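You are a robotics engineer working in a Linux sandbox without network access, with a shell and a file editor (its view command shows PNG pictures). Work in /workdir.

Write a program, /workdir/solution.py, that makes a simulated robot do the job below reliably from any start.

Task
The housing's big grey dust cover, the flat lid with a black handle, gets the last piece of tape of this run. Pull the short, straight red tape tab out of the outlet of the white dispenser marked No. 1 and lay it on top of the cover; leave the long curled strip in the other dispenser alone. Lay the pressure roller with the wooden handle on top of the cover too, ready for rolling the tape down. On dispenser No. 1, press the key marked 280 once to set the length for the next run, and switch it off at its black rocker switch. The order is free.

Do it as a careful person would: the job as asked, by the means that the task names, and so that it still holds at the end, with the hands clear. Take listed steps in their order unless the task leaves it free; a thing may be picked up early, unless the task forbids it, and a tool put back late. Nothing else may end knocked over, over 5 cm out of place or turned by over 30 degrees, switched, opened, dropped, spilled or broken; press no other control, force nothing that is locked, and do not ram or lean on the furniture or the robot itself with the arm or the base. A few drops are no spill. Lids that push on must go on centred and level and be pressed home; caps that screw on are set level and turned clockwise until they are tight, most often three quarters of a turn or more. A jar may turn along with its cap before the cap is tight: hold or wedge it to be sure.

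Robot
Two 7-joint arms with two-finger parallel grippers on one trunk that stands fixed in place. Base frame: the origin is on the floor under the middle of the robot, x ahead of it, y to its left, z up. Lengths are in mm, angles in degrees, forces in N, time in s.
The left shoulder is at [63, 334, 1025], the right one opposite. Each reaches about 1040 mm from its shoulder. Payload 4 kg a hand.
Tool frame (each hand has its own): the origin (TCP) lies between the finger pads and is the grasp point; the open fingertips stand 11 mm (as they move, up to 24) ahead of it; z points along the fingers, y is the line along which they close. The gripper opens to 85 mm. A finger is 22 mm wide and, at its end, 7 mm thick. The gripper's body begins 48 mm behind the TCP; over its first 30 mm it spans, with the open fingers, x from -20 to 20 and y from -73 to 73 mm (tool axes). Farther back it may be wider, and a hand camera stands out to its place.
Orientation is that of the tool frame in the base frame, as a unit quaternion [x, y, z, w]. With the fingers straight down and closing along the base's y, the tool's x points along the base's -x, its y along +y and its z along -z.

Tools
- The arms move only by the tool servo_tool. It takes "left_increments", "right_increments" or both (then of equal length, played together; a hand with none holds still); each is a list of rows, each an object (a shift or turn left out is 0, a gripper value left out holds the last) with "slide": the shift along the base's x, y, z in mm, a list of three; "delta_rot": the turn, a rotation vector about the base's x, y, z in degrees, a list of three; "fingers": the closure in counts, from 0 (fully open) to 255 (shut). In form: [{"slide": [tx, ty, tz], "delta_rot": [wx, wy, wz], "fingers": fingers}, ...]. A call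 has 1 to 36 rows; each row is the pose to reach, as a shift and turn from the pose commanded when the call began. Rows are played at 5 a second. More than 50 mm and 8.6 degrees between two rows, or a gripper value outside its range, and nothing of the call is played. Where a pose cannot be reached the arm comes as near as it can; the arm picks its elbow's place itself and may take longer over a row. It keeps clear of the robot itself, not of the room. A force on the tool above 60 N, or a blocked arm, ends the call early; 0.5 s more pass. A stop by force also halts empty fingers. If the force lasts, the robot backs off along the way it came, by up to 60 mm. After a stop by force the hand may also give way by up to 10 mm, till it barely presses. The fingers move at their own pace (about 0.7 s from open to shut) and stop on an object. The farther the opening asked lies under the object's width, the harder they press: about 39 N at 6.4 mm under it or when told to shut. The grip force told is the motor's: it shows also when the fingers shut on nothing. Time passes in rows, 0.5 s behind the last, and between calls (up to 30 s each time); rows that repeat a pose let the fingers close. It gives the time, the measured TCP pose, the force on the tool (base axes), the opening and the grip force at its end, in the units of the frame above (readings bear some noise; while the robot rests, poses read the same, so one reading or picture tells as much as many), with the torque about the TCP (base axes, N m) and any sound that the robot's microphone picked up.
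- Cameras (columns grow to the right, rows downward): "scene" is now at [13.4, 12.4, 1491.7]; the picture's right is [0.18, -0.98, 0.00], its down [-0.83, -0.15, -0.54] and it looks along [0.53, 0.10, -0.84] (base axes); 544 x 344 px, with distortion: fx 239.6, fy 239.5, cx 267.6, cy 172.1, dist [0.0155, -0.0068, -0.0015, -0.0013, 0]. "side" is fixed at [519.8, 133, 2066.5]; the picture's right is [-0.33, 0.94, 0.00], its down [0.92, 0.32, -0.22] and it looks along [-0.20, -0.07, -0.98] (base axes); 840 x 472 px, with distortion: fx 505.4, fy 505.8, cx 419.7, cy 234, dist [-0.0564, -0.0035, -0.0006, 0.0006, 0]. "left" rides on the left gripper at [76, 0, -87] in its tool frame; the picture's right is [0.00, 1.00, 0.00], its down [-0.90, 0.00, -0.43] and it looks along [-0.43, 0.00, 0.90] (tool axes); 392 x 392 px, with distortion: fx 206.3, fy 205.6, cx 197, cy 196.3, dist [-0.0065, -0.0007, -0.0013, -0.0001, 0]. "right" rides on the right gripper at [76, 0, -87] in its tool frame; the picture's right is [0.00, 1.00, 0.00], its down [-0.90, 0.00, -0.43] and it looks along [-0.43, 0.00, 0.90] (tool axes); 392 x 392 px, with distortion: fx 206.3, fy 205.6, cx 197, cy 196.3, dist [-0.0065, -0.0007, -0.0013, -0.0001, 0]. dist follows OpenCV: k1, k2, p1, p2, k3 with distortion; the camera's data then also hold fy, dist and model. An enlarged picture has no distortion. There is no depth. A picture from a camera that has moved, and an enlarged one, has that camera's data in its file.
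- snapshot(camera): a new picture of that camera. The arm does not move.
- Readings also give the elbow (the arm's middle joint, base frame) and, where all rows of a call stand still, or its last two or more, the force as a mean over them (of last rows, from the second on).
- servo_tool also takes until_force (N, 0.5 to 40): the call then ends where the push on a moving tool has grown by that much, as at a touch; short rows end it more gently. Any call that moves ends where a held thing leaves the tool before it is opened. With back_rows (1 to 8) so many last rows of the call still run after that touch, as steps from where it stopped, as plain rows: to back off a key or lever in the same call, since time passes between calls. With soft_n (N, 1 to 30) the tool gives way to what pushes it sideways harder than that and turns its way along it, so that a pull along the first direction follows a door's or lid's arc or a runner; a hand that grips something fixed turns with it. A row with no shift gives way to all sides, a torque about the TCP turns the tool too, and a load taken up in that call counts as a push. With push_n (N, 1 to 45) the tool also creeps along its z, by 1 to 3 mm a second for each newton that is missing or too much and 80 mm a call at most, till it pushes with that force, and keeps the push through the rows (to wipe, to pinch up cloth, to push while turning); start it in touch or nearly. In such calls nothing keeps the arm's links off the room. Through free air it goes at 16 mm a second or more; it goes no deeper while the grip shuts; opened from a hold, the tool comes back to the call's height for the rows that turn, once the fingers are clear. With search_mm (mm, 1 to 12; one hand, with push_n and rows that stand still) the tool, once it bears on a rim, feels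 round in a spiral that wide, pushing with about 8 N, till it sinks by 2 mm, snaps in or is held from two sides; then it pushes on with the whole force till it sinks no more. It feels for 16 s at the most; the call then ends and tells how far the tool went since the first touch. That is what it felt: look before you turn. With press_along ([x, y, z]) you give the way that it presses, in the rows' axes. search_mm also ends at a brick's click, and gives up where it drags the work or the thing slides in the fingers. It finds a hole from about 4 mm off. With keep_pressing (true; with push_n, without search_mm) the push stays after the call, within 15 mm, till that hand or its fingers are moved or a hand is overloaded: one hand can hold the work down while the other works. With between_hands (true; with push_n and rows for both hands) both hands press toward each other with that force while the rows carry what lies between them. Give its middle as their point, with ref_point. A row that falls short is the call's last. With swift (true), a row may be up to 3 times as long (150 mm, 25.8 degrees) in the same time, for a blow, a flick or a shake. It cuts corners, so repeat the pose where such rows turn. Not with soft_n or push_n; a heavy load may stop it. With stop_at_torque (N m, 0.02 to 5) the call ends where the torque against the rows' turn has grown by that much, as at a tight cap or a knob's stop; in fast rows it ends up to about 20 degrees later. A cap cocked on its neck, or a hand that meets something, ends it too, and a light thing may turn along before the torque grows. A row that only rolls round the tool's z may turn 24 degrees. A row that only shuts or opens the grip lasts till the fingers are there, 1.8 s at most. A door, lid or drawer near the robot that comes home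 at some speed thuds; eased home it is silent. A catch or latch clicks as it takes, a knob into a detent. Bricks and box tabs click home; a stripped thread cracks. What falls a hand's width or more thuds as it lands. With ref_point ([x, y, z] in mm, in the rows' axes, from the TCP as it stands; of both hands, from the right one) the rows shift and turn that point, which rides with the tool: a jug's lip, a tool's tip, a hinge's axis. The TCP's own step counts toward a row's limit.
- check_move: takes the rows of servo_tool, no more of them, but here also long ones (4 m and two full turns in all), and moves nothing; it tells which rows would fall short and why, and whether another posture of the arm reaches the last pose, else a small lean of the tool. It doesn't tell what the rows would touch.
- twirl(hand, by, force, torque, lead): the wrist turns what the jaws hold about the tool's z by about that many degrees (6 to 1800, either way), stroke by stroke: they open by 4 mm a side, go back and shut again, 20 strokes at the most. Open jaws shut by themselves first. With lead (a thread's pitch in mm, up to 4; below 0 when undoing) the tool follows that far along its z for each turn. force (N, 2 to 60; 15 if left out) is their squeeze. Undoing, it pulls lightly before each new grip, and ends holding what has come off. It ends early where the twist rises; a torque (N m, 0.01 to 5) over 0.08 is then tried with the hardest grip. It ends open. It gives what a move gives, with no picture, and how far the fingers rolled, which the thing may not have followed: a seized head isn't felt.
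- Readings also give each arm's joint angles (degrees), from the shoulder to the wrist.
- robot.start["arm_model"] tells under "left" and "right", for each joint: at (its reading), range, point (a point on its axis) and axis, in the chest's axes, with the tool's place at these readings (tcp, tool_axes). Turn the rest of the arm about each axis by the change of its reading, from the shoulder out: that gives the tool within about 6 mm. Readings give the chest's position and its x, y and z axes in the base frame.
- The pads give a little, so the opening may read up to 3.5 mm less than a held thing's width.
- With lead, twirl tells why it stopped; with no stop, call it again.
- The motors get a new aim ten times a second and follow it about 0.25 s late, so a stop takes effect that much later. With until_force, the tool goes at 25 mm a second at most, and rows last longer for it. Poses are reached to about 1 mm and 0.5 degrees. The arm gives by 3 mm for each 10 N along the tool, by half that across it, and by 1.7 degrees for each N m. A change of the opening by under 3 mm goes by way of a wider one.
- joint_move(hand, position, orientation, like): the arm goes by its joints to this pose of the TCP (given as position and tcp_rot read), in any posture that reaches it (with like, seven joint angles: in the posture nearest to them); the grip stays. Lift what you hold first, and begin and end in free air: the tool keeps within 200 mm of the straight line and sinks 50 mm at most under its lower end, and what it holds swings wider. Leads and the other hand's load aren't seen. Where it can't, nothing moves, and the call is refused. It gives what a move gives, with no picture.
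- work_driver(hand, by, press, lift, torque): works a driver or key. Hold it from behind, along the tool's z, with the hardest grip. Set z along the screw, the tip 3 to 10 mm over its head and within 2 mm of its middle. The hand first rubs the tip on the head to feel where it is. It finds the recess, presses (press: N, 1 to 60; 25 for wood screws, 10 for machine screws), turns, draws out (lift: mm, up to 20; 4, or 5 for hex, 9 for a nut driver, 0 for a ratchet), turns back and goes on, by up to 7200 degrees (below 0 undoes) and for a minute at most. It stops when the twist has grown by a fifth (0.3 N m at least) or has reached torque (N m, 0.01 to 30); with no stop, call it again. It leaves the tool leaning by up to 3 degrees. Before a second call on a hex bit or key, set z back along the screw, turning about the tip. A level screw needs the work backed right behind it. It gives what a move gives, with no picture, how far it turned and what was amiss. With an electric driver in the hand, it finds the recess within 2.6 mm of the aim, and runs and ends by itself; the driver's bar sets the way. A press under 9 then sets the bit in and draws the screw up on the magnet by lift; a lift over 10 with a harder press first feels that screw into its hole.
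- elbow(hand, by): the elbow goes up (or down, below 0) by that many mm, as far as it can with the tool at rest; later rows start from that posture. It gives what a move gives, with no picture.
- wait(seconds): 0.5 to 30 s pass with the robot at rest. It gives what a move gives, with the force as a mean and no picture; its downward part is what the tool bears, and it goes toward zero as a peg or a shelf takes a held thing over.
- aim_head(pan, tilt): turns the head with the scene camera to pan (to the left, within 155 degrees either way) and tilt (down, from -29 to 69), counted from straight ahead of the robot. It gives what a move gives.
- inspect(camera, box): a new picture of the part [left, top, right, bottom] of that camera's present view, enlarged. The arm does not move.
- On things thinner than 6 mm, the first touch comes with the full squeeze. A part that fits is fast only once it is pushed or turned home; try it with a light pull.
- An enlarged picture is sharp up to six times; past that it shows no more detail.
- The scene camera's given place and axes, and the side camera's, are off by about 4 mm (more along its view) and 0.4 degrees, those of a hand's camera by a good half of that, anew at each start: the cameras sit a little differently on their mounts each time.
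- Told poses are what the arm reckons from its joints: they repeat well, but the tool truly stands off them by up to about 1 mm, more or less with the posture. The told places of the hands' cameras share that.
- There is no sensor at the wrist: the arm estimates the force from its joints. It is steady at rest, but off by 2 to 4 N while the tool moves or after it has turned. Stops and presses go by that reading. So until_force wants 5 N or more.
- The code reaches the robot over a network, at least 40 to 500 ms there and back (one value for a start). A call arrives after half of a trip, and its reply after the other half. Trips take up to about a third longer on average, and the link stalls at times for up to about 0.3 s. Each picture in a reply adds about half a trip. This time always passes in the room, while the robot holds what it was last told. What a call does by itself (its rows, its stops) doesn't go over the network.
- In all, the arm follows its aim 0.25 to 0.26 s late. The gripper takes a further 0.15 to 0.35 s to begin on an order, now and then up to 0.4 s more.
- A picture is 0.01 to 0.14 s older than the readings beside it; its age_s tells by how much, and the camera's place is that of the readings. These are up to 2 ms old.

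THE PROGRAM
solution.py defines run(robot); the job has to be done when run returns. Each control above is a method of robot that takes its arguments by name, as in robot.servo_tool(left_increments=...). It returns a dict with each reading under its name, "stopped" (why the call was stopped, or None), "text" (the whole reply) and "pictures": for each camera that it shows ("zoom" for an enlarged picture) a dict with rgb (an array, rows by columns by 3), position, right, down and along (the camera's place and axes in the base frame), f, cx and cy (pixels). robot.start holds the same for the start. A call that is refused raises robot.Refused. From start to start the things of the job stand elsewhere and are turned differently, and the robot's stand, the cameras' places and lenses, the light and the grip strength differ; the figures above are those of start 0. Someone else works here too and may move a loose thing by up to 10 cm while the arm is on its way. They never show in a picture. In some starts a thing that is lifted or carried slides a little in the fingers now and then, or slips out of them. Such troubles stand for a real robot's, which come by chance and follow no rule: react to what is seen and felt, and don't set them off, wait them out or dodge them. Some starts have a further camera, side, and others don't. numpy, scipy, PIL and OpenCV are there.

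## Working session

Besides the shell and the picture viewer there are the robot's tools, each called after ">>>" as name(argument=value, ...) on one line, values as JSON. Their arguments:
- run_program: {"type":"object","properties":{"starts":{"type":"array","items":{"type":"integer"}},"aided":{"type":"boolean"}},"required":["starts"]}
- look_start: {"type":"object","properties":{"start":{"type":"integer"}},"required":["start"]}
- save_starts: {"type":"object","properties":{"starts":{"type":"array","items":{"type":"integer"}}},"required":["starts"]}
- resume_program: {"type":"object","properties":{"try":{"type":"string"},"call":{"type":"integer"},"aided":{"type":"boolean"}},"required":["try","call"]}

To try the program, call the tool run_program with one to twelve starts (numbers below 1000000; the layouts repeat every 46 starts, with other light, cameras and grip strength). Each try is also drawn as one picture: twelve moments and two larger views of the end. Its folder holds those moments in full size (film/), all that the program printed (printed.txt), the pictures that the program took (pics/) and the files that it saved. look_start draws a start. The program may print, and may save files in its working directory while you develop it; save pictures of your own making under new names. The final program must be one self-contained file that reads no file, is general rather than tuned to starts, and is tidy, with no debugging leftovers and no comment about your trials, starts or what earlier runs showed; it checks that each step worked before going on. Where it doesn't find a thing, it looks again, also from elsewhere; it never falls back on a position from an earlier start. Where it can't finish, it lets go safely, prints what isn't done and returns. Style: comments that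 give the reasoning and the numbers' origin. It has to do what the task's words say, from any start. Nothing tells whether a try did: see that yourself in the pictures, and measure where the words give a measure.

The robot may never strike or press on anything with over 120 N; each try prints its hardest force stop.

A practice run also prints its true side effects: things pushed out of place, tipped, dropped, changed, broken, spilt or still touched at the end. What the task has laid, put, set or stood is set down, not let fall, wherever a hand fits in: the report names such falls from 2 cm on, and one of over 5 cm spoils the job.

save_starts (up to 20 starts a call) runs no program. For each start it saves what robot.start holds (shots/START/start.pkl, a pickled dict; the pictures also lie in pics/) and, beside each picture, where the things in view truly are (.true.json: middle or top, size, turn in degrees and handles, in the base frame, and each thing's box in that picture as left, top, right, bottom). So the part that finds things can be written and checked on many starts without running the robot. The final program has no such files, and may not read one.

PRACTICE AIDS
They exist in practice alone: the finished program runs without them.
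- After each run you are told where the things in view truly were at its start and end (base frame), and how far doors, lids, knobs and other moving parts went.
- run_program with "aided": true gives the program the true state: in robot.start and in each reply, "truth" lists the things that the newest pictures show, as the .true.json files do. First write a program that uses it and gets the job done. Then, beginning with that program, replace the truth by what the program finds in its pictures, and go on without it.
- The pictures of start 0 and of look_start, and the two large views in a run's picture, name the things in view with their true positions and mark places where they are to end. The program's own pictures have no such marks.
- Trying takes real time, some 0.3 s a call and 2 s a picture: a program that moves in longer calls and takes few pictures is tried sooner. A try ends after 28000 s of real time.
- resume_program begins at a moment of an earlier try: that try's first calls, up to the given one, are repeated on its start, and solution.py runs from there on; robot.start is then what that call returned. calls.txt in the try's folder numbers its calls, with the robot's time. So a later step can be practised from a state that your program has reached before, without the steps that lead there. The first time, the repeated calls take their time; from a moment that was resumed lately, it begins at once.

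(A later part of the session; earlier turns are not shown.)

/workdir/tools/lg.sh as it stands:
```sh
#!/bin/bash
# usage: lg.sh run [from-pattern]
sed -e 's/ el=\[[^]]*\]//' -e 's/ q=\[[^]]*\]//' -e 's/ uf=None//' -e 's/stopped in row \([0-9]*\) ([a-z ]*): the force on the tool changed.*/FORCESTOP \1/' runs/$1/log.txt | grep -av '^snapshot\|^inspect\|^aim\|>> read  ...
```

>>> run_program(starts=[1,3,4,5,6,7], aided=true)

```text
start 1: the program ran to its end; ended at 241 s after 114 calls; force stops 0; side effects: none; picture: runs/018_start1/film.png
truly, at the start (base frame, mm): tape tab middle [361.0, -159.0, 859.0], its own corners [[330.0, -153.0, 856.0], [333.0, -173.0, 856.0], [392.0, -165.0, 860.0], [389.0, -145.0, 860.0]], 100% lying open; dust cover middle [570.0, 400.0, 806.0], turned -90.0 degrees; pressure roller middle [471.0, 6.0, 793.0], turned -176.0 degrees; first dispenser short length key middle [475.0, -202.0, 936.0], slid to -0.0 (shut 0.0, open 2.0); first dispenser power switch middle [412.0, -211.0, 939.0], turned to 7.0 degrees (shut -7.0, open 7.0); first dispenser roller knob middle [408.0, -153.0, 946.0], turned to 70.0 degrees (shut -70.0, open 70.0); first dispenser feed key middle [437.0, -207.0, 936.0], slid to -0.0 (shut 0.0, open 2.0); first dispenser tab length key middle [456.0, -205.0, 936.0], slid to -0.0 (shut 0.0, open 2.0); second dispenser roller knob middle [426.0, -293.0, 946.0], turned to 70.0 degrees (shut -70.0, open 70.0); first dispenser long length key middle [494.0, -200.0, 936.0], slid to -0.0 (shut 0.0, open 2.0); first dispenser mode switch middle [548.0, -193.0, 939.0], turned to -7.0 degrees (shut -7.0, open 7.0); second dispenser power switch middle [430.0, -351.0, 939.0], turned to 7.0 degrees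 (shut -7.0, open 7.0); second dispenser feed key middle [455.0, -347.0, 936.0], slid to -0.0 (shut 0.0, open 2.0); second dispenser tab length key middle [474.0, -345.0, 936.0], slid to -0.0 (shut 0.0, open 2.0); second dispenser short length key middle [493.0, -342.0, 936.0], slid to -0.0 (shut 0.0, open 2.0); first dispenser reel hub middle [565.0, -138.0, 910.0], turned to 0.0 degrees (shut 0.0, open 360.0)
truly, at the end (base frame, mm): tape tab middle [490.0, 283.0, 783.0], its own corners [[461.0, 293.0, 783.0], [461.0, 273.0, 783.0], [520.0, 272.0, 783.0], [520.0, 292.0, 783.0]], 100% lying open; dust cover middle [570.0, 400.0, 806.0], turned -90.0 degrees; pressure roller middle [572.0, 166.0, 796.0], turned -156.0 degrees; first dispenser short length key middle [475.0, -202.0, 936.0], slid to -0.0 (shut 0.0, open 2.0); first dispenser power switch middle [412.0, -211.0, 939.0], turned to -7.0 degrees (shut -7.0, open 7.0); second dispenser power switch middle [430.0, -351.0, 939.0], turned to 7.0 degrees (shut -7.0, open 7.0); second dispenser roller knob middle [426.0, -293.0, 946.0], turned to 70.0 degrees (shut -70.0, open 70.0); second dispenser feed key middle [455.0, -347.0, 936.0], slid to -0.0 (shut 0.0, open 2.0); second dispenser tab length key middle [474.0, -345.0, 936.0], slid to -0.0 (shut 0.0, open 2.0); second dispenser short length key middle [493.0, -342.0, 936.0], slid to -0.0 (shut 0.0, open 2.0); second dispenser long length key middle [512.0, -340.0, 936.0], slid to -0.0 (shut 0.0, open 2.0); first dispenser feed key middle [437.0, -207.0, 936.0], slid to -0.0 (shut 0.0, open 2.0); second dispenser mode switch middle [566.0, -333.0, 939.0], turned to -7.0 degrees (shut -7.0, open 7.0); first dispenser tab length key middle [456.0, -205.0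, 936.0], slid to -0.0 (shut 0.0, open 2.0); first dispenser roller knob middle [408.0, -153.0, 946.0], turned to 70.0 degrees (shut -70.0, open 70.0); first dispenser long length key middle [494.0, -200.0, 936.0], slid to -0.0 (shut 0.0, open 2.0)
truly, parts that move: first dispenser short length key slides from 0 (shut) to 2 (open) mm: -0 at the start, -0 to -0 on the way, -0 at the end; first dispenser power switch turns from -7 (shut) to 7 (open) degrees: 7 at the start, -7 to 7 on the way, -7 at the end; first dispenser roller knob turns from -70 (shut) to 70 (open) degrees: 70 at the start, 70 to 70 on the way, 70 at the end; first dispenser feed key slides from 0 (shut) to 2 (open) mm: -0 at the start, -0 to -0 on the way, -0 at the end; first dispenser tab length key slides from 0 (shut) to 2 (open) mm: -0 at the start, -0 to -0 on the way, -0 at the end; second dispenser roller knob turns from -70 (shut) to 70 (open) degrees: 70 at the start, 70 to 70 on the way, 70 at the end; first dispenser long length key slides from 0 (shut) to 2 (open) mm: -0 at the start, -0 to -0 on the way, -0 at the end; first dispenser mode switch turns from -7 (shut) to 7 (open) degrees: -7 at the start, -7 to -7 on the way, -7 at the end
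All done.

start 3: the program ran to its end; ended at 193 s after 114 calls; force stops 0; side effects: none; picture: runs/018_start3/film.png
truly, at the start (base frame, mm): tape tab middle [361.0, -259.0, 859.0], its own corners [[330.0, -253.0, 856.0], [333.0, -273.0, 856.0], [392.0, -265.0, 860.0], [389.0, -245.0, 860.0]], 100% lying open; dust cover middle [525.0, 367.0, 806.0], turned 85.0 degrees; pressure roller middle [482.0, -105.0, 793.0], turned 0.0 degrees; first dispenser short length key middle [475.0, -302.0, 936.0], slid to -0.0 (shut 0.0, open 2.0); first dispenser power switch middle [412.0, -311.0, 939.0], turned to 7.0 degrees (shut -7.0, open 7.0); first dispenser roller knob middle [408.0, -253.0, 946.0], turned to 70.0 degrees (shut -70.0, open 70.0); first dispenser feed key middle [437.0, -307.0, 936.0], slid to -0.0 (shut 0.0, open 2.0); first dispenser tab length key middle [456.0, -305.0, 936.0], slid to -0.0 (shut 0.0, open 2.0); first dispenser long length key middle [494.0, -300.0, 936.0], slid to -0.0 (shut 0.0, open 2.0); second dispenser roller knob middle [426.0, -393.0, 946.0], turned to 70.0 degrees (shut -70.0, open 70.0); first dispenser mode switch middle [548.0, -293.0, 939.0], turned to -7.0 degrees (shut -7.0, open 7.0); first dispenser reel hub middle [565.0, -238.0, 910.0], turned to 0.0 degrees (shut 0.0, open 360.0); second dispenser power switch middle [430.0, -451.0, 939.0], turned to 7.0 degrees (shut -7.0, open 7.0); first tape dispenser middle [483.0, -259.0, 857.0], turned -82.0 degrees; second dispenser feed key middle [455.0, -447.0, 936.0], slid to -0.0 (shut 0.0, open 2.0); second dispenser tab length key middle [474.0, -445.0, 936.0], slid to -0.0 (shut 0.0, open 2.0)
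truly, at the end (base frame, mm): tape tab middle [432.0, 256.0, 784.0], its own corners [[404.0, 270.0, 783.0], [401.0, 250.0, 783.0], [461.0, 244.0, 784.0], [462.0, 264.0, 784.0]], 100% lying open; dust cover middle [525.0, 367.0, 806.0], turned 85.0 degrees; pressure roller middle [493.0, 132.0, 797.0], turned 20.0 degrees; first dispenser short length key middle [475.0, -302.0, 936.0], slid to -0.0 (shut 0.0, open 2.0); first dispenser power switch middle [412.0, -311.0, 939.0], turned to -7.0 degrees (shut -7.0, open 7.0); second dispenser roller knob middle [426.0, -393.0, 946.0], turned to 70.0 degrees (shut -70.0, open 70.0); second dispenser power switch middle [430.0, -451.0, 939.0], turned to 7.0 degrees (shut -7.0, open 7.0); second dispenser feed key middle [455.0, -447.0, 936.0], slid to -0.0 (shut 0.0, open 2.0); second dispenser tab length key middle [474.0, -445.0, 936.0], slid to -0.0 (shut 0.0, open 2.0); first dispenser feed key middle [437.0, -307.0, 936.0], slid to -0.0 (shut 0.0, open 2.0); second dispenser short length key middle [493.0, -442.0, 936.0], slid to -0.0 (shut 0.0, open 2.0); first dispenser roller knob middle [408.0, -253.0, 946.0], turned to 70.0 degrees (shut -70.0, open 70.0); first dispenser tab length key middle [456.0, -305.0, 936.0], slid to -0.0 (shut 0.0, open 2.0); second dispenser long length key middle [512.0, -440.0, 936.0], slid to -0.0 (shut 0.0, open 2.0); first dispenser long length key middle [494.0, -300.0, 936.0], slid to -0.0 (shut 0.0, open 2.0); second dispenser mode switch middle [566.0, -433.0, 939.0], turned to -7.0 degrees (shut -7.0, open 7.0)
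truly, parts that move: first dispenser short length key slides from 0 (shut) to 2 (open) mm: -0 at the start, -0 to -0 on the way, -0 at the end; first dispenser power switch turns from -7 (shut) to 7 (open) degrees: 7 at the start, -7 to 7 on the way, -7 at the end; first dispenser roller knob turns from -70 (shut) to 70 (open) degrees: 70 at the start, 70 to 70 on the way, 70 at the end; first dispenser feed key slides from 0 (shut) to 2 (open) mm: -0 at the start, -0 to -0 on the way, -0 at the end; first dispenser tab length key slides from 0 (shut) to 2 (open) mm: -0 at the start, -0 to -0 on the way, -0 at the end; first dispenser long length key slides from 0 (shut) to 2 (open) mm: -0 at the start, -0 to -0 on the way, -0 at the end; second dispenser roller knob turns from -70 (shut) to 70 (open) degrees: 70 at the start, 70 to 70 on the way, 70 at the end; first dispenser mode switch turns from -7 (shut) to 7 (open) degrees: -7 at the start, -7 to -7 on the way, -7 at the end
All done.

start 4: the program ran to its end; ended at 228 s after 114 calls; force stops 0; side effects: none; picture: runs/018_start4/film.png
truly, at the start (base frame, mm): tape tab middle [361.0, -209.0, 859.0], its own corners [[330.0, -203.0, 856.0], [333.0, -223.0, 856.0], [392.0, -215.0, 860.0], [389.0, -195.0, 860.0]], 100% lying open; dust cover middle [545.0, 385.0, 806.0], turned 86.0 degrees; pressure roller middle [482.0, -55.0, 793.0], turned 0.0 degrees; first dispenser short length key middle [475.0, -252.0, 936.0], slid to -0.0 (shut 0.0, open 2.0); first dispenser power switch middle [412.0, -261.0, 939.0], turned to 7.0 degrees (shut -7.0, open 7.0); first dispenser roller knob middle [408.0, -203.0, 946.0], turned to 70.0 degrees (shut -70.0, open 70.0); first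 dispenser feed key middle [437.0, -257.0, 936.0], slid to -0.0 (shut 0.0, open 2.0); first dispenser tab length key middle [456.0, -255.0, 936.0], slid to -0.0 (shut 0.0, open 2.0); first dispenser long length key middle [494.0, -250.0, 936.0], slid to -0.0 (shut 0.0, open 2.0); second dispenser roller knob middle [426.0, -343.0, 946.0], turned to 70.0 degrees (shut -70.0, open 70.0); first dispenser mode switch middle [548.0, -243.0, 939.0], turned to -7.0 degrees (shut -7.0, open 7.0); first dispenser reel hub middle [565.0, -188.0, 910.0], turned to 0.0 degrees (shut 0.0, open 360.0); second dispenser power switch middle [430.0, -401.0, 939.0], turned to 7.0 degrees (shut -7.0, open 7.0); second dispenser feed key middle [455.0, -397.0, 936.0], slid to -0.0 (shut 0.0, open 2.0); second dispenser tab length key middle [474.0, -395.0, 936.0], slid to -0.0 (shut 0.0, open 2.0); first tape dispenser middle [483.0, -209.0, 857.0], turned -82.0 degrees
truly, at the end (base frame, mm): tape tab middle [454.0, 282.0, 783.0], its own corners [[425.0, 294.0, 783.0], [424.0, 274.0, 783.0], [483.0, 271.0, 783.0], [484.0, 291.0, 783.0]], 100% lying open; dust cover middle [545.0, 385.0, 806.0], turned 86.0 degrees; pressure roller middle [518.0, 156.0, 797.0], turned 21.0 degrees; first dispenser short length key middle [475.0, -252.0, 936.0], slid to -0.0 (shut 0.0, open 2.0); first dispenser power switch middle [412.0, -261.0, 939.0], turned to -7.0 degrees (shut -7.0, open 7.0); second dispenser power switch middle [430.0, -401.0, 939.0], turned to 7.0 degrees (shut -7.0, open 7.0); second dispenser roller knob middle [426.0, -343.0, 946.0], turned to 70.0 degrees (shut -70.0, open 70.0); second dispenser feed key middle [455.0, -397.0, 936.0], slid to -0.0 (shut 0.0, open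 2.0); second dispenser tab length key middle [474.0, -395.0, 936.0], slid to -0.0 (shut 0.0, open 2.0); second dispenser short length key middle [493.0, -392.0, 936.0], slid to -0.0 (shut 0.0, open 2.0); second dispenser long length key middle [512.0, -390.0, 936.0], slid to -0.0 (shut 0.0, open 2.0); first dispenser feed key middle [437.0, -257.0, 936.0], slid to -0.0 (shut 0.0, open 2.0); first dispenser tab length key middle [456.0, -255.0, 936.0], slid to -0.0 (shut 0.0, open 2.0); first dispenser roller knob middle [408.0, -203.0, 946.0], turned to 70.0 degrees (shut -70.0, open 70.0); second dispenser mode switch middle [566.0, -383.0, 939.0], turned to -7.0 degrees (shut -7.0, open 7.0); first dispenser long length key middle [494.0, -250.0, 936.0], slid to -0.0 (shut 0.0, open 2.0)
truly, parts that move: first dispenser short length key slides from 0 (shut) to 2 (open) mm: -0 at the start, -0 to -0 on the way, -0 at the end; first dispenser power switch turns from -7 (shut) to 7 (open) degrees: 7 at the start, -7 to 7 on the way, -7 at the end; first dispenser roller knob turns from -70 (shut) to 70 (open) degrees: 70 at the start, 70 to 70 on the way, 70 at the end; first dispenser feed key slides from 0 (shut) to 2 (open) mm: -0 at the start, -0 to -0 on the way, -0 at the end; first dispenser tab length key slides from 0 (shut) to 2 (open) mm: -0 at the start, -0 to -0 on the way, -0 at the end; first dispenser long length key slides from 0 (shut) to 2 (open) mm: -0 at the start, -0 to -0 on the way, -0 at the end; second dispenser roller knob turns from -70 (shut) to 70 (open) degrees: 70 at the start, 70 to 70 on the way, 70 at the end; first dispenser mode switch turns from -7 (shut) to 7 (open) degrees: -7 at the start, -7 to -7 on the way, -7 at the end
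All done.

start 5: the program ran to its end; ended at 213 s after 120 calls; force stops 0; side effects: none; picture: runs/018_start5/film.png
truly, at the start (base frame, mm): tape tab middle [361.0, -209.0, 859.0], its own corners [[330.0, -203.0, 856.0], [333.0, -223.0, 856.0], [392.0, -215.0, 860.0], [389.0, -195.0, 860.0]], 100% lying open; dust cover middle [533.0, 409.0, 806.0], turned 91.0 degrees; pressure roller middle [482.0, -55.0, 793.0], turned 0.0 degrees; first dispenser short length key middle [475.0, -252.0, 936.0], slid to -0.0 (shut 0.0, open 2.0); first dispenser power switch middle [412.0, -261.0, 939.0], turned to 7.0 degrees (shut -7.0, open 7.0); first dispenser roller knob middle [408.0, -203.0, 946.0], turned to 70.0 degrees (shut -70.0, open 70.0); first dispenser feed key middle [437.0, -257.0, 936.0], slid to -0.0 (shut 0.0, open 2.0); first dispenser tab length key middle [456.0, -255.0, 936.0], slid to -0.0 (shut 0.0, open 2.0); second dispenser roller knob middle [426.0, -343.0, 946.0], turned to 70.0 degrees (shut -70.0, open 70.0); first dispenser long length key middle [494.0, -250.0, 936.0], slid to -0.0 (shut 0.0, open 2.0); first dispenser mode switch middle [548.0, -243.0, 939.0], turned to -7.0 degrees (shut -7.0, open 7.0); second dispenser power switch middle [430.0, -401.0, 939.0], turned to 7.0 degrees (shut -7.0, open 7.0); second dispenser feed key middle [455.0, -397.0, 936.0], slid to -0.0 (shut 0.0, open 2.0); second dispenser tab length key middle [474.0, -395.0, 936.0], slid to -0.0 (shut 0.0, open 2.0); first dispenser reel hub middle [565.0, -188.0, 910.0], turned to 0.0 degrees (shut 0.0, open 360.0); second dispenser short length key middle [493.0, -392.0, 936.0], slid to -0.0 (shut 0.0, open 2.0)
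truly, at the end (base frame, mm): tape tab middle [446.0, 295.0, 784.0], its own corners [[415.0, 303.0, 784.0], [417.0, 283.0, 784.0], [476.0, 287.0, 784.0], [474.0, 307.0, 784.0]], 100% lying open; dust cover middle [533.0, 409.0, 806.0], turned 91.0 degrees; pressure roller middle [522.0, 179.0, 797.0], turned 29.0 degrees; first dispenser short length key middle [475.0, -252.0, 936.0], slid to -0.0 (shut 0.0, open 2.0); first dispenser power switch middle [412.0, -261.0, 939.0], turned to -7.0 degrees (shut -7.0, open 7.0); second dispenser power switch middle [430.0, -401.0, 939.0], turned to 7.0 degrees (shut -7.0, open 7.0); second dispenser roller knob middle [426.0, -343.0, 946.0], turned to 70.0 degrees (shut -70.0, open 70.0); second dispenser feed key middle [455.0, -397.0, 936.0], slid to -0.0 (shut 0.0, open 2.0); second dispenser tab length key middle [474.0, -395.0, 936.0], slid to -0.0 (shut 0.0, open 2.0); second dispenser short length key middle [493.0, -392.0, 936.0], slid to -0.0 (shut 0.0, open 2.0); second dispenser long length key middle [512.0, -390.0, 936.0], slid to -0.0 (shut 0.0, open 2.0); first dispenser feed key middle [437.0, -257.0, 936.0], slid to -0.0 (shut 0.0, open 2.0); first dispenser tab length key middle [456.0, -255.0, 936.0], slid to -0.0 (shut 0.0, open 2.0); first dispenser roller knob middle [408.0, -203.0, 946.0], turned to 70.0 degrees (shut -70.0, open 70.0); second dispenser mode switch middle [566.0, -383.0, 939.0], turned to -7.0 degrees (shut -7.0, open 7.0); first dispenser long length key middle [494.0, -250.0, 936.0], slid to -0.0 (shut 0.0, open 2.0)
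truly, parts that move: first dispenser short length key slides from 0 (shut) to 2 (open) mm: -0 at the start, -0 to -0 on the way, -0 at the end; first dispenser power switch turns from -7 (shut) to 7 (open) degrees: 7 at the start, -7 to 7 on the way, -7 at the end; first dispenser roller knob turns from -70 (shut) to 70 (open) degrees: 70 at the start, 70 to 70 on the way, 70 at the end; first dispenser feed key slides from 0 (shut) to 2 (open) mm: -0 at the start, -0 to -0 on the way, -0 at the end; first dispenser tab length key slides from 0 (shut) to 2 (open) mm: -0 at the start, -0 to -0 on the way, -0 at the end; second dispenser roller knob turns from -70 (shut) to 70 (open) degrees: 70 at the start, 70 to 70 on the way, 70 at the end; first dispenser long length key slides from 0 (shut) to 2 (open) mm: -0 at the start, -0 to -0 on the way, -0 at the end; first dispenser mode switch turns from -7 (shut) to 7 (open) degrees: -7 at the start, -7 to -7 on the way, -7 at the end
All done.

start 6: the program ran to its end; ended at 220 s after 114 calls; force stops 0; side effects: none; picture: runs/018_start6/film.png
truly, at the start (base frame, mm): tape tab middle [311.0, -259.0, 859.0], its own corners [[280.0, -253.0, 856.0], [283.0, -273.0, 856.0], [342.0, -265.0, 860.0], [339.0, -245.0, 860.0]], 100% lying open; dust cover middle [484.0, 387.0, 806.0], turned 86.0 degrees; pressure roller middle [432.0, -105.0, 793.0], turned 0.0 degrees; first dispenser short length key middle [425.0, -302.0, 936.0], slid to -0.0 (shut 0.0, open 2.0); first dispenser power switch middle [362.0, -311.0, 939.0], turned to 7.0 degrees (shut -7.0, open 7.0); first dispenser roller knob middle [358.0, -253.0, 946.0], turned to 70.0 degrees (shut -70.0, open 70.0); first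 dispenser tab length key middle [406.0, -305.0, 936.0], slid to -0.0 (shut 0.0, open 2.0); first dispenser feed key middle [387.0, -307.0, 936.0], slid to -0.0 (shut 0.0, open 2.0); first dispenser long length key middle [444.0, -300.0, 936.0], slid to -0.0 (shut 0.0, open 2.0); first dispenser mode switch middle [498.0, -293.0, 939.0], turned to -7.0 degrees (shut -7.0, open 7.0); second dispenser roller knob middle [376.0, -393.0, 946.0], turned to 70.0 degrees (shut -70.0, open 70.0); first dispenser reel hub middle [515.0, -238.0, 910.0], turned to 0.0 degrees (shut 0.0, open 360.0); second dispenser power switch middle [380.0, -451.0, 939.0], turned to 7.0 degrees (shut -7.0, open 7.0); second dispenser tab length key middle [424.0, -445.0, 936.0], slid to -0.0 (shut 0.0, open 2.0); second dispenser feed key middle [405.0, -447.0, 936.0], slid to -0.0 (shut 0.0, open 2.0); second dispenser short length key middle [443.0, -442.0, 936.0], slid to -0.0 (shut 0.0, open 2.0)
truly, at the end (base frame, mm): tape tab middle [390.0, 278.0, 784.0], its own corners [[361.0, 292.0, 784.0], [359.0, 272.0, 783.0], [418.0, 265.0, 784.0], [420.0, 285.0, 784.0]], 100% lying open; dust cover middle [484.0, 387.0, 806.0], turned 86.0 degrees; pressure roller middle [454.0, 154.0, 797.0], turned 20.0 degrees; first dispenser short length key middle [425.0, -302.0, 936.0], slid to -0.0 (shut 0.0, open 2.0); first dispenser power switch middle [362.0, -311.0, 939.0], turned to -7.0 degrees (shut -7.0, open 7.0); second dispenser roller knob middle [376.0, -393.0, 946.0], turned to 70.0 degrees (shut -70.0, open 70.0); second dispenser power switch middle [380.0, -451.0, 939.0], turned to 7.0 degrees (shut -7.0, open 7.0); second dispenser feed key middle [405.0, -447.0, 936.0], slid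 to -0.0 (shut 0.0, open 2.0); second dispenser tab length key middle [424.0, -445.0, 936.0], slid to -0.0 (shut 0.0, open 2.0); second dispenser short length key middle [443.0, -442.0, 936.0], slid to -0.0 (shut 0.0, open 2.0); first dispenser feed key middle [387.0, -307.0, 936.0], slid to -0.0 (shut 0.0, open 2.0); second dispenser long length key middle [462.0, -440.0, 936.0], slid to -0.0 (shut 0.0, open 2.0); first dispenser tab length key middle [406.0, -305.0, 936.0], slid to -0.0 (shut 0.0, open 2.0); first dispenser roller knob middle [358.0, -253.0, 946.0], turned to 70.0 degrees (shut -70.0, open 70.0); first dispenser long length key middle [444.0, -300.0, 936.0], slid to -0.0 (shut 0.0, open 2.0); second dispenser mode switch middle [516.0, -433.0, 939.0], turned to -7.0 degrees (shut -7.0, open 7.0)
truly, parts that move: first dispenser short length key slides from 0 (shut) to 2 (open) mm: -0 at the start, -0 to -0 on the way, -0 at the end; first dispenser power switch turns from -7 (shut) to 7 (open) degrees: 7 at the start, -7 to 7 on the way, -7 at the end; first dispenser roller knob turns from -70 (shut) to 70 (open) degrees: 70 at the start, 70 to 70 on the way, 70 at the end; first dispenser tab length key slides from 0 (shut) to 2 (open) mm: -0 at the start, -0 to -0 on the way, -0 at the end; first dispenser feed key slides from 0 (shut) to 2 (open) mm: -0 at the start, -0 to -0 on the way, -0 at the end; first dispenser long length key slides from 0 (shut) to 2 (open) mm: -0 at the start, -0 to -0 on the way, -0 at the end; first dispenser mode switch turns from -7 (shut) to 7 (open) degrees: -7 at the start, -7 to -7 on the way, -7 at the end; second dispenser roller knob turns from -70 (shut) to 70 (open) degrees: 70 at the start, 70 to 70 on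 the way, 70 at the end
All done.

start 7: the program ran to its end; ended at 208 s after 120 calls; force stops 0; side effects: none; picture: runs/018_start7/film.png
truly, at the start (base frame, mm): tape tab middle [361.0, -259.0, 859.0], its own corners [[330.0, -253.0, 856.0], [333.0, -273.0, 856.0], [392.0, -265.0, 860.0], [389.0, -245.0, 860.0]], 100% lying open; dust cover middle [554.0, 344.0, 806.0], turned 95.0 degrees; pressure roller middle [482.0, -105.0, 793.0], turned 0.0 degrees; first dispenser short length key middle [475.0, -302.0, 936.0], slid to -0.0 (shut 0.0, open 2.0); first dispenser power switch middle [412.0, -311.0, 939.0], turned to 7.0 degrees (shut -7.0, open 7.0); first dispenser roller knob middle [408.0, -253.0, 946.0], turned to 70.0 degrees (shut -70.0, open 70.0); first dispenser feed key middle [437.0, -307.0, 936.0], slid to -0.0 (shut 0.0, open 2.0); first dispenser tab length key middle [456.0, -305.0, 936.0], slid to -0.0 (shut 0.0, open 2.0); first dispenser long length key middle [494.0, -300.0, 936.0], slid to -0.0 (shut 0.0, open 2.0); second dispenser roller knob middle [426.0, -393.0, 946.0], turned to 70.0 degrees (shut -70.0, open 70.0); first dispenser mode switch middle [548.0, -293.0, 939.0], turned to -7.0 degrees (shut -7.0, open 7.0); first dispenser reel hub middle [565.0, -238.0, 910.0], turned to 0.0 degrees (shut 0.0, open 360.0); second dispenser power switch middle [430.0, -451.0, 939.0], turned to 7.0 degrees (shut -7.0, open 7.0); second dispenser feed key middle [455.0, -447.0, 936.0], slid to -0.0 (shut 0.0, open 2.0); second dispenser tab length key middle [474.0, -445.0, 936.0], slid to -0.0 (shut 0.0, open 2.0); second dispenser short length key middle [493.0, -442.0, 936.0], slid to -0.0 (shut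 0.0, open 2.0)
truly, at the end (base frame, mm): tape tab middle [478.0, 222.0, 784.0], its own corners [[447.0, 229.0, 784.0], [449.0, 209.0, 783.0], [508.0, 215.0, 783.0], [505.0, 235.0, 784.0]], 100% lying open; dust cover middle [554.0, 344.0, 806.0], turned 95.0 degrees; pressure roller middle [563.0, 109.0, 796.0], turned 31.0 degrees; first dispenser short length key middle [475.0, -302.0, 936.0], slid to -0.0 (shut 0.0, open 2.0); first dispenser power switch middle [412.0, -311.0, 939.0], turned to -7.0 degrees (shut -7.0, open 7.0); second dispenser roller knob middle [426.0, -393.0, 946.0], turned to 70.0 degrees (shut -70.0, open 70.0); second dispenser power switch middle [430.0, -451.0, 939.0], turned to 7.0 degrees (shut -7.0, open 7.0); second dispenser feed key middle [455.0, -447.0, 936.0], slid to -0.0 (shut 0.0, open 2.0); second dispenser tab length key middle [474.0, -445.0, 936.0], slid to -0.0 (shut 0.0, open 2.0); first dispenser feed key middle [437.0, -307.0, 936.0], slid to -0.0 (shut 0.0, open 2.0); second dispenser short length key middle [493.0, -442.0, 936.0], slid to -0.0 (shut 0.0, open 2.0); first dispenser roller knob middle [408.0, -253.0, 946.0], turned to 70.0 degrees (shut -70.0, open 70.0); first dispenser tab length key middle [456.0, -305.0, 936.0], slid to -0.0 (shut 0.0, open 2.0); second dispenser long length key middle [512.0, -440.0, 936.0], slid to -0.0 (shut 0.0, open 2.0); first dispenser long length key middle [494.0, -300.0, 936.0], slid to -0.0 (shut 0.0, open 2.0); second dispenser mode switch middle [566.0, -433.0, 939.0], turned to -7.0 degrees (shut -7.0, open 7.0)
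truly, parts that move: first dispenser short length key slides from 0 (shut) to 2 (open) mm: -0 at the start, -0 to -0 on the way, -0 at the end; first dispenser power switch turns from -7 (shut) to 7 (open) degrees: 7 at the start, -7 to 7 on the way, -7 at the end; first dispenser roller knob turns from -70 (shut) to 70 (open) degrees: 70 at the start, 70 to 70 on the way, 70 at the end; first dispenser feed key slides from 0 (shut) to 2 (open) mm: -0 at the start, -0 to -0 on the way, -0 at the end; first dispenser tab length key slides from 0 (shut) to 2 (open) mm: -0 at the start, -0 to -0 on the way, -0 at the end; first dispenser long length key slides from 0 (shut) to 2 (open) mm: -0 at the start, -0 to -0 on the way, -0 at the end; second dispenser roller knob turns from -70 (shut) to 70 (open) degrees: 70 at the start, 70 to 70 on the way, 70 at the end; first dispenser mode switch turns from -7 (shut) to 7 (open) degrees: -7 at the start, -7 to -7 on the way, -7 at the end
All done.
```

```bash
cd /workdir; for s in 1 3 4 5 6 7; do echo == $s; grep -a -E "REFUSED|^!!|check|TRUE tab|moved_cover" runs/018_start$s/log.txt | cut -c1-150; done; tools/lg.sh 018_start5 | head -60 | cut -c1-130
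```

```text
== 1
   TRUE tab [ 331.5 -163.   856. ] -> [ 390.5 -155.   860. ] dip -4
   >> moved_cover -> None
check: every row is in reach
   TRUE tab [ 331.5 -163.   859. ] -> [ 390.5 -155.   860. ] dip -1
   TRUE tab [ 348.5 -162.   899. ] -> [ 390.5 -155.   860. ] dip 42
   TRUE tab [ 320.5 -164.5  939. ] -> [ 352.5 -159.5  889. ] dip 57
   TRUE tab [ 320.5 -164.5  939. ] -> [ 353.5 -159.5  889. ] dip 56
   TRUE tab [528.5 140.  998.5] -> [553. 141. 944.] dip 66
   TRUE tab [505.  282.5 924. ] -> [531.5 283.  870. ] dip 64
   TRUE tab [505. 282. 924.] -> [531. 283. 870.] dip 64
   >> moved_cover -> None
check: every row is in reach
   TRUE tab [502.  281.5 892. ] -> [542.  282.  848.5] dip 47
   TRUE tab [486. 282. 833.] -> [524.5 283.  787.5] dip 50
   TRUE tab [477.5 283.5 804. ] -> [520. 282. 783.] dip 26
   TRUE tab [473. 283. 803.] -> [520. 282. 783.] dip 23
   TRUE tab [469. 283. 801.] -> [520. 282. 783.] dip 19
   TRUE tab [464.5 283.5 796. ] -> [520. 282. 783.] dip 13
   TRUE tab [461. 283. 783.] -> [520. 282. 783.] dip -0
!! All done.
== 3
   TRUE tab [ 331.5 -263.   856. ] -> [ 390.5 -255.   860. ] dip -4
   >> moved_cover -> None
check: every row is in reach
   TRUE tab [ 331.5 -263.   858. ] -> [ 390.5 -255.   860. ] dip -2
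   TRUE tab [ 347.5 -261.   898. ] -> [ 390.5 -255.   860. ] dip 41
   TRUE tab [ 320.  -264.5  939. ] -> [ 356.5 -259.5  892. ] dip 52
   TRUE tab [ 319.5 -264.5  939. ] -> [ 356.5 -259.5  892.5] dip 51
   TRUE tab [ 489.   82. 1003.] -> [517.5  80.  950. ] dip 62
   TRUE tab [447. 255. 925.] -> [475.5 252.  873. ] dip 61
   TRUE tab [447. 254. 925.] -> [475.5 252.  873. ] dip 61
   >> moved_cover -> None
check: every row is in reach
   TRUE tab [442.5 255.  891. ] -> [485. 251. 850.] dip 44
   TRUE tab [428. 257. 834.] -> [468.5 254.  791. ] dip 47
   TRUE tab [420. 257. 805.] -> [461.5 254.  783. ] dip 28
   TRUE tab [415.5 258.  803.5] -> [461.5 254.  784. ] dip 23
   TRUE tab [411.  258.5 801. ] -> [461.5 254.  784. ] dip 19
   TRUE tab [407. 259. 797.] -> [461.5 254.  784. ] dip 13
   TRUE tab [402.5 260.  783. ] -> [461.5 254.  784. ] dip -1
!! All done.
== 4
   TRUE tab [ 331.5 -213.   856. ] -> [ 390.5 -205.   860. ] dip -4
   >> moved_cover -> None
check: every row is in reach
   TRUE tab [ 331.5 -213.   859. ] -> [ 390.5 -205.   860. ] dip -1
   TRUE tab [ 348.5 -211.5  899. ] -> [ 390.5 -205.   860. ] dip 43
   TRUE tab [ 319.5 -215.   940. ] -> [ 357.5 -209.   894. ] dip 50
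   TRUE tab [ 320. -215.  940.] -> [ 357.5 -209.   894. ] dip 50
   TRUE tab [ 504.   116.  1003.5] -> [534.5 116.  952.5] dip 59
   TRUE tab [469.5 280.  926. ] -> [500.  279.5 874.5] dip 59
   TRUE tab [469.5 279.  926. ] -> [499.5 279.  874.5] dip 60
   >> moved_cover -> None
check: every row is in reach
   TRUE tab [465. 280. 892.] -> [509.5 278.  853. ] dip 41
   TRUE tab [449. 281. 835.] -> [492.5 279.  795. ] dip 43
   TRUE tab [442. 282. 805.] -> [484. 280. 783.] dip 28
   TRUE tab [437.5 282.5 802.5] -> [483.5 280.  783. ] dip 23
   TRUE tab [432.5 283.5 800. ] -> [483.5 280.  783. ] dip 18
   TRUE tab [428.5 284.  797. ] -> [483.5 280.  783. ] dip 14
   TRUE tab [424.5 284.  783. ] -> [483.5 281.  783. ] dip -0
!! All done.
== 5
   TRUE tab [ 331.5 -213.   856. ] -> [ 390.5 -205.   860. ] dip -4
   >> moved_cover -> None
check: every row is in reach
   TRUE tab [ 331.5 -213.   859. ] -> [ 390.5 -205.   860. ] dip -1
   TRUE tab [ 349.  -210.5  895.5] -> [ 390.5 -205.   860. ] dip 40
   TRUE tab [ 320.5 -215.5  938. ] -> [ 355. -210.  890.] dip 54
   TRUE tab [ 321.  -215.   937.5] -> [ 355.5 -210.   890. ] dip 54
   TRUE tab [496.5 127.  999.5] -> [523.5 129.  947. ] dip 63
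   TRUE tab [458.  296.  922.5] -> [486.  299.  870.5] dip 62
   TRUE tab [459.  296.  923.5] -> [486.5 298.  871. ] dip 62
   >> moved_cover -> None
check: every row is in reach
   TRUE tab [455. 295. 890.] -> [496. 298. 847.] dip 46
   TRUE tab [440.  296.  831.5] -> [479.5 299.  788. ] dip 48
   TRUE tab [429.  294.  800.5] -> [475.5 297.5 784. ] dip 19
   TRUE tab [425.  293.5 799.5] -> [475.5 297.  784. ] dip 17
   TRUE tab [420.5 294.  797. ] -> [475. 297. 784.] dip 13
   TRUE tab [416.5 293.  789. ] -> [475. 297. 784.] dip 5
   TRUE tab [416. 293. 784.] -> [475. 297. 784.] dip -0
!! All done.
== 6
   TRUE tab [ 281.5 -263.   856. ] -> [ 340.5 -255.   860. ] dip -4
   >> moved_cover -> None
check: every row is in reach
   TRUE tab [ 281.5 -263.   858. ] -> [ 340.5 -255.   860. ] dip -2
   TRUE tab [ 297.5 -260.5  898. ] -> [ 340.5 -255.   860. ] dip 41
   TRUE tab [ 270.5 -265.   939. ] -> [ 308. -260.  893.] dip 51
   TRUE tab [ 271. -265.  939.] -> [ 308.5 -260.   893. ] dip 51
   TRUE tab [ 446.   90. 1006.] -> [476.   88.  954.5] dip 60
   TRUE tab [403.5 278.  925. ] -> [433.5 276.  873.5] dip 60
   TRUE tab [403.5 278.  925. ] -> [434.  276.  873.5] dip 59
   >> moved_cover -> None
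check: every row is in reach
   TRUE tab [400.  278.5 891. ] -> [442.5 273.  850.5] dip 43
   TRUE tab [383.5 280.  834. ] -> [425. 274. 793.] dip 44
   TRUE tab [376.5 280.  805. ] -> [419.5 275.  783. ] dip 27
   TRUE tab [371.5 279.5 802. ] -> [419.5 274.5 784. ] dip 20
   TRUE tab [367.5 280.  800.5] -> [419.5 274.5 784. ] dip 18
   TRUE tab [363. 281. 796.] -> [419.  274.5 784. ] dip 12
   TRUE tab [360.  282.  783.5] -> [419. 275. 784.] dip -0
!! All done.
== 7
   TRUE tab [ 331.5 -263.   856. ] -> [ 390.5 -255.   860. ] dip -4
   >> moved_cover -> None
check: every row is in reach
   TRUE tab [ 331.5 -263.   859.5] -> [ 390.5 -255.   860. ] dip -0
   TRUE tab [ 348.5 -260.5  899. ] -> [ 390.5 -255.   860. ] dip 43
   TRUE tab [ 320.5 -263.5  940. ] -> [ 354.5 -258.   891. ] dip 55
   TRUE tab [ 321. -263.  940.] -> [ 354.5 -258.   891. ] dip 55
   TRUE tab [518.   67.5 999. ] -> [546.  71. 946.] dip 62
   TRUE tab [492. 222. 925.] -> [519.5 226.  872. ] dip 62
   >> moved_cover -> None
   TRUE tab [492. 222. 925.] -> [520. 226. 872.] dip 62
check: every row is in reach
   TRUE tab [488. 221. 892.] -> [528.5 226.  848. ] dip 47
   TRUE tab [472.5 220.  834. ] -> [512.5 225.  790. ] dip 48
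   TRUE tab [464.  219.5 804. ] -> [506.5 225.  783.5] dip 26
   TRUE tab [460.  219.5 801.5] -> [506.5 225.  783.5] dip 21
   TRUE tab [455.  219.5 800. ] -> [506.5 225.  784. ] dip 17
   TRUE tab [451. 219. 795.] -> [506.5 225.  784. ] dip 11
   TRUE tab [448.  219.  783.5] -> [506.5 225.  783.5] dip -0
!! All done.
   TRUE tab [ 331.5 -213.   856. ] -> [ 390.5 -205.   860. ] dip -4
   TRUE dust cover ([533.0, 409.0, 806.0], 91.0)
   TRUE pressure roller ([482.0, -55.0, 793.0], 0.0)
t=2.8 joint right n=0 p=[329.5, -420.2, 1199.8] F=[-0.3, 0.5, 0.9] gap=85.2 gf=0.2  
t=4.9 joint left n=0 p=[329.5, 330.1, 1219.9] F=[1.1, 1.3, 0.5] gap=85.2 gf=0.0  
   >> find_dispensers -> [P([458.5, -247.2, 934.0],8.0),P([476.0, -386.1, 934.0],8.0)]
t=9.9 servo right n=9 p=[469.6, -321.7, 1057.7] F=[-1.3, -1.1, 1.2] gap=85.2 gf=0.1  
   >> fit_panel -> P([459.7, -254.3, 936.6],7.4)
t=13.5 servo right n=12 p=[469.4, -321.9, 1058.1] F=[-0.1, -3.5, 0.5] gap=85.2 gf=0.1  
   TRUE first tape dispenser ([483.0, -209.0, 857.0], -82.0)
t=16.9 servo right n=14 p=[449.9, -179.0, 1060.2] F=[-0.8, -1.7, 1.0] gap=85.2 gf=0.0  
   >> fit_panel -> P([461.0, -255.7, 936.5],7.4)
t=20.3 servo right n=12 p=[449.1, -180.2, 1059.8] F=[-1.2, -1.4, 0.0] gap=85.2 gf=0.0  
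t=23.7 servo right n=14 p=[469.7, -328.9, 1060.3] F=[-0.9, -2.0, 1.6] gap=85.2 gf=0.0  
   >> fit_panel -> P([459.8, -254.1, 936.5],7.4)
t=26.1 servo right n=1 p=[469.7, -328.7, 1060.1] F=[-0.7, -0.7, 2.0] gap=0.0 gf=26.9  
t=28.0 servo right n=6 p=[448.2, -157.8, 1005.8] F=[-0.6, -0.6, 2.8] gap=0.0 gf=26.8  
t=30.4 servo right n=9 uf=12.0 p=[447.8, -159.3, 970.3] F=[-0.8, -0.1, 0.9] gap=0.0 gf=27.3  
t=35.5 servo right n=27 uf=8.0 p=[447.9, -159.3, 984.1] F=[1.2, 0.4, -1.7] gap=0.0 gf=26.5  
   >> press -> [934.1,False]
   >> true_up -> None
t=37.4 servo right n=7 p=[470.4, -330.5, 1057.4] F=[-0.3, 0.9, -1.0] gap=0.0 gf=27.2  
   >> fit_panel -> P([460.6, -254.7, 934.1],7.4)
   >> find_key -> 13.5
t=38.6 servo right n=1 p=[470.6, -330.1, 1057.4] F=[0.6, -0.3, 0.4] gap=0.0 gf=27.2  
t=40.1 servo right n=4 p=[474.1, -252.5, 1006.2] F=[0.9, 1.3, -0.5] gap=0.0 gf=27.0  
   >> fit_panel -> P([460.2, -254.6, 934.1],7.4)
t=42.9 servo right n=9 uf=12.0 p=[473.9, -253.5, 971.3] F=[-1.2, -2.8, -0.7] gap=0.0 gf=27.1  
t=47.8 servo right n=27 uf=8.0 p=[474.1, -253.7, 984.9] F=[0.7, 1.0, -0.4] gap=0.0 gf=26.9  click
   >> press -> [934.9,True]
t=49.4 servo right n=5 p=[470.5, -329.7, 1057.5] F=[0.2, 1.1, -0.6] gap=0.0 gf=26.6  
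   >> fit_panel -> P([460.5, -254.9, 934.1],7.4)
   >> display_is_lit -> True
t=50.5 servo right n=1 p=[470.6, -329.7, 1057.5] F=[1.0, 0.7, -0.7] gap=0.0 gf=26.9  
t=51.9 servo right n=4 p=[417.0, -260.6, 1013.0] F=[-0.7, 0.6, 1.4] gap=0.0 gf=26.7  
   >> fit_panel -> P([460.0, -254.6, 934.1],7.4)
t=54.6 servo right n=9 uf=12.0 p=[417.2, -260.0, 978.2] F=[0.7, -1.2, -0.2] gap=0.0 gf=26.7  
t=59.7 servo right n=27 uf=8.0 p=[417.6, -260.3, 990.3] F=[-1.6, 1.7, -1.0] gap=0.0 gf=26.5  click
   >> press -> [940.3,True]
t=61.3 servo right n=5 p=[471.0, -330.4, 1057.0] F=[0.3, 0.9, -0.8] gap=0.0 gf=27.6  
   >> fit_panel -> P([460.7, -254.8, 934.1],7.4)
   >> display_is_lit -> False
t=66.0 joint right n=0 p=[330.4, -419.9, 1200.2] F=[0.9, 2.5, -0.3] gap=0.0 gf=27.3  
   >> find_cover -> P([522.1, 412.9, 783.1],3.5)
   >> find_roller -> P([450.0, -52.5, 792.1],0.1)
t=70.2 servo left n=1 p=[329.9, 329.6, 1219.8] F=[3.7, 0.4, 0.7] gap=44.0 gf=0.0  
t=73.5 servo left n=13 p=[468.2, -52.6, 998.2] F=[1.1, 2.8, -0.4] gap=44.0 gf=0.0  
   >> find_roller -> P([448.0, -54.4, 792.1],0.6)
t=74.4 servo left n=1 p=[466.1, -53.6, 997.7] F=[0.8, 2.5, -1.0] gap=44.0 gf=0.1  
t=79.4 servo left n=22 uf=12.0 p=[465.7, -54.0, 888.5] F=[-0.1, -1.3, 2.5] gap=44.0 gf=0.1  
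   TRUE pressure roller ([495.0, -26.0, 793.0], -21.0)
t=81.3 servo left n=6 uf=12.0 p=[465.9, -54.5, 857.9] F=[0.2, -2.3, 0.0] gap=44.0 gf=0.0  
   TRUE pressure roller ([500.0, -15.0, 793.0], -29.0)
t=83.7 servo left n=8 p=[466.3, -54.3, 998.1] F=[-0.4, -0.3, -1.0] gap=44.0 gf=0.0  
   >> find_roller -> P([469.6, -0.5, 792.1],-27.7)
t=85.3 servo left n=4 p=[485.2, -9.3, 998.0] F=[-0.5, 0.6, -1.3] gap=44.0 gf=0.1  
t=90.3 servo left n=22 uf=12.0 p=[485.5, -8.1, 887.6] F=[0.4, -1.3, -1.8] gap=44.0 gf=0.0  
t=92.1 servo left n=6 uf=12.0 p=[485.7, -9.2, 858.3] F=[0.5, 0.4, 1.0] gap=44.0 gf=0.0  
t=95.4 servo left n=13 uf=12.0 p=[485.9, -9.3, 808.9] F=[-0.9, -0.4, -1.3] gap=44.0 gf=0.0  
   TRUE pressure roller ([499.0, -17.0, 793.0], -27.0)
```

```bash
cd /workdir && for s in 1 3 4 6 7; do echo == $s;  tools/lg.sh 018_start$s | sed -n '/find_roller/,/gap=23/p' | head -24 | grep -a -E "TRUE|uf=12|find_" | cut -c1-110 | head -16; done
```

```text
== 1
   >> find_roller -> P([518.6, 2.9, 792.2],-175.7)
   >> find_roller -> P([505.1, 9.2, 792.2],-175.8)
t=98.0 servo left n=22 uf=12.0 p=[487.3, 8.3, 891.4] F=[-1.5, 0.3, 2.5] gap=44.4 gf=0.1  
t=100.3 servo left n=7 uf=12.0 p=[487.5, 7.8, 858.7] F=[2.3, -1.0, -1.1] gap=44.4 gf=0.1  
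t=104.3 servo left n=13 uf=12.0 p=[486.9, 7.4, 808.3] F=[-1.3, -1.2, 1.9] gap=44.4 gf=0.0  
   >> find_roller -> P([619.9, 176.5, 792.2],-156.4)
   >> find_cover -> P([579.4, 394.3, 783.2],-0.5)
   >> find_tab_tip -> P([333.8, -162.9, 860.2],7.3)
t=158.1 servo left n=22 uf=12.0 p=[302.6, -156.5, 890.9] F=[-1.9, -1.2, 0.1] gap=35.2 gf=0.2  
t=160.3 servo left n=7 uf=12.0 p=[303.0, -155.4, 858.0] F=[-0.2, 0.3, 1.1] gap=35.2 gf=0.0  
   >> find_tab_tip -> P([333.8, -162.9, 860.2],7.3)
== 3
   >> find_roller -> P([452.5, -112.5, 791.9],-1.0)
   >> find_roller -> P([451.1, -107.2, 791.9],0.4)
t=79.7 servo left n=22 uf=12.0 p=[469.6, -107.2, 887.1] F=[-0.6, 1.7, 1.0] gap=44.4 gf=0.1  
t=81.5 servo left n=6 uf=12.0 p=[469.4, -106.7, 857.9] F=[0.5, -0.3, -1.2] gap=44.4 gf=0.1  
t=84.8 servo left n=13 uf=12.0 p=[468.7, -107.2, 808.3] F=[-0.5, -1.0, 0.2] gap=44.4 gf=0.1  
   TRUE pressure roller ([482.0, -107.0, 793.0], 1.0)
   >> find_roller -> P([468.9, 115.7, 791.9],19.6)
   >> find_cover -> P([530.3, 359.3, 782.9],-5.5)
   >> find_tab_tip -> P([333.4, -263.9, 859.9],7.4)
t=128.4 servo left n=22 uf=12.0 p=[301.9, -257.4, 889.6] F=[3.2, -0.6, 0.6] gap=34.9 gf=0.1  
t=130.4 servo left n=7 uf=12.0 p=[302.0, -257.0, 858.2] F=[-1.9, 0.0, 0.1] gap=34.9 gf=0.0  
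== 4
   >> find_roller -> P([455.0, -55.0, 792.5],0.2)
   >> find_roller -> P([450.2, -56.5, 792.5],0.5)
t=90.4 servo left n=22 uf=12.0 p=[468.0, -56.0, 888.5] F=[-0.5, 1.4, 0.4] gap=44.4 gf=0.1  
t=92.4 servo left n=6 uf=12.0 p=[468.0, -56.5, 858.4] F=[-0.8, -0.9, -0.3] gap=44.4 gf=0.1  
t=96.2 servo left n=13 uf=12.0 p=[467.9, -56.5, 808.4] F=[0.4, -0.5, 1.7] gap=44.4 gf=0.2  
   TRUE pressure roller ([482.0, -56.0, 793.0], 1.0)
   >> find_roller -> P([497.9, 147.8, 792.5],20.2)
   >> find_cover -> P([551.2, 387.1, 783.5],-4.5)
   >> find_tab_tip -> P([333.7, -212.6, 860.5],7.5)
t=146.2 servo left n=22 uf=12.0 p=[302.4, -205.9, 889.7] F=[2.0, 1.6, -0.5] gap=34.8 gf=0.1  
t=148.4 servo left n=7 uf=12.0 p=[302.4, -205.2, 859.2] F=[0.2, 0.8, -1.4] gap=34.8 gf=0.0  
== 6
   >> find_roller -> P([402.5, -109.1, 792.0],-1.2)
   >> find_roller -> P([400.1, -105.6, 792.0],0.6)
t=91.5 servo left n=22 uf=12.0 p=[418.3, -104.6, 886.9] F=[0.1, -0.5, 2.3] gap=44.4 gf=0.0  
t=93.4 servo left n=6 uf=12.0 p=[418.0, -105.9, 858.6] F=[-2.3, 1.7, -0.2] gap=44.4 gf=0.0  
t=97.2 servo left n=13 uf=12.0 p=[418.4, -105.4, 807.9] F=[0.1, -2.9, -1.9] gap=44.4 gf=0.1  
   >> find_roller -> P([428.9, 140.8, 792.0],20.6)
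   >> find_cover -> P([484.9, 385.2, 783.0],-4.0)
   >> find_tab_tip -> P([284.1, -262.9, 860.0],7.7)
t=147.2 servo left n=22 uf=12.0 p=[252.3, -256.3, 890.3] F=[-2.9, 1.4, 2.3] gap=34.8 gf=0.0  
t=149.4 servo left n=7 uf=12.0 p=[253.7, -256.0, 858.3] F=[2.0, -0.3, -0.4] gap=34.8 gf=0.1  
   >> find_tab_tip -> P([284.0, -263.2, 860.0],7.7)
== 7
   >> find_roller -> P([452.5, -107.7, 792.6],-0.8)
   >> find_roller -> P([445.0, -104.9, 792.6],0.8)
t=81.6 servo left n=22 uf=12.0 p=[462.3, -104.6, 891.7] F=[-0.5, 1.5, 0.5] gap=44.5 gf=0.0  
   TRUE pressure roller ([500.0, -66.0, 793.0], -28.0)
t=83.5 servo left n=7 uf=12.0 p=[463.4, -105.0, 858.8] F=[0.9, -1.8, -1.8] gap=44.5 gf=0.2  
   >> find_roller -> P([467.7, -51.0, 792.6],-28.0)
t=92.6 servo left n=22 uf=12.0 p=[484.5, -60.0, 888.5] F=[0.2, 0.1, -0.4] gap=44.5 gf=0.0  
t=94.4 servo left n=6 uf=12.0 p=[483.0, -59.5, 858.4] F=[-0.3, 0.6, -0.5] gap=44.5 gf=0.0  
t=97.8 servo left n=13 uf=12.0 p=[483.5, -58.7, 808.1] F=[1.3, -1.9, -2.4] gap=44.5 gf=0.2  
   TRUE pressure roller ([499.0, -67.0, 793.0], -27.0)
   >> find_roller -> P([538.9, 89.7, 792.6],30.1)
   >> find_cover -> P([553.1, 340.8, 783.6],5.5)
   >> find_tab_tip -> P([332.8, -262.3, 860.6],7.5)
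```

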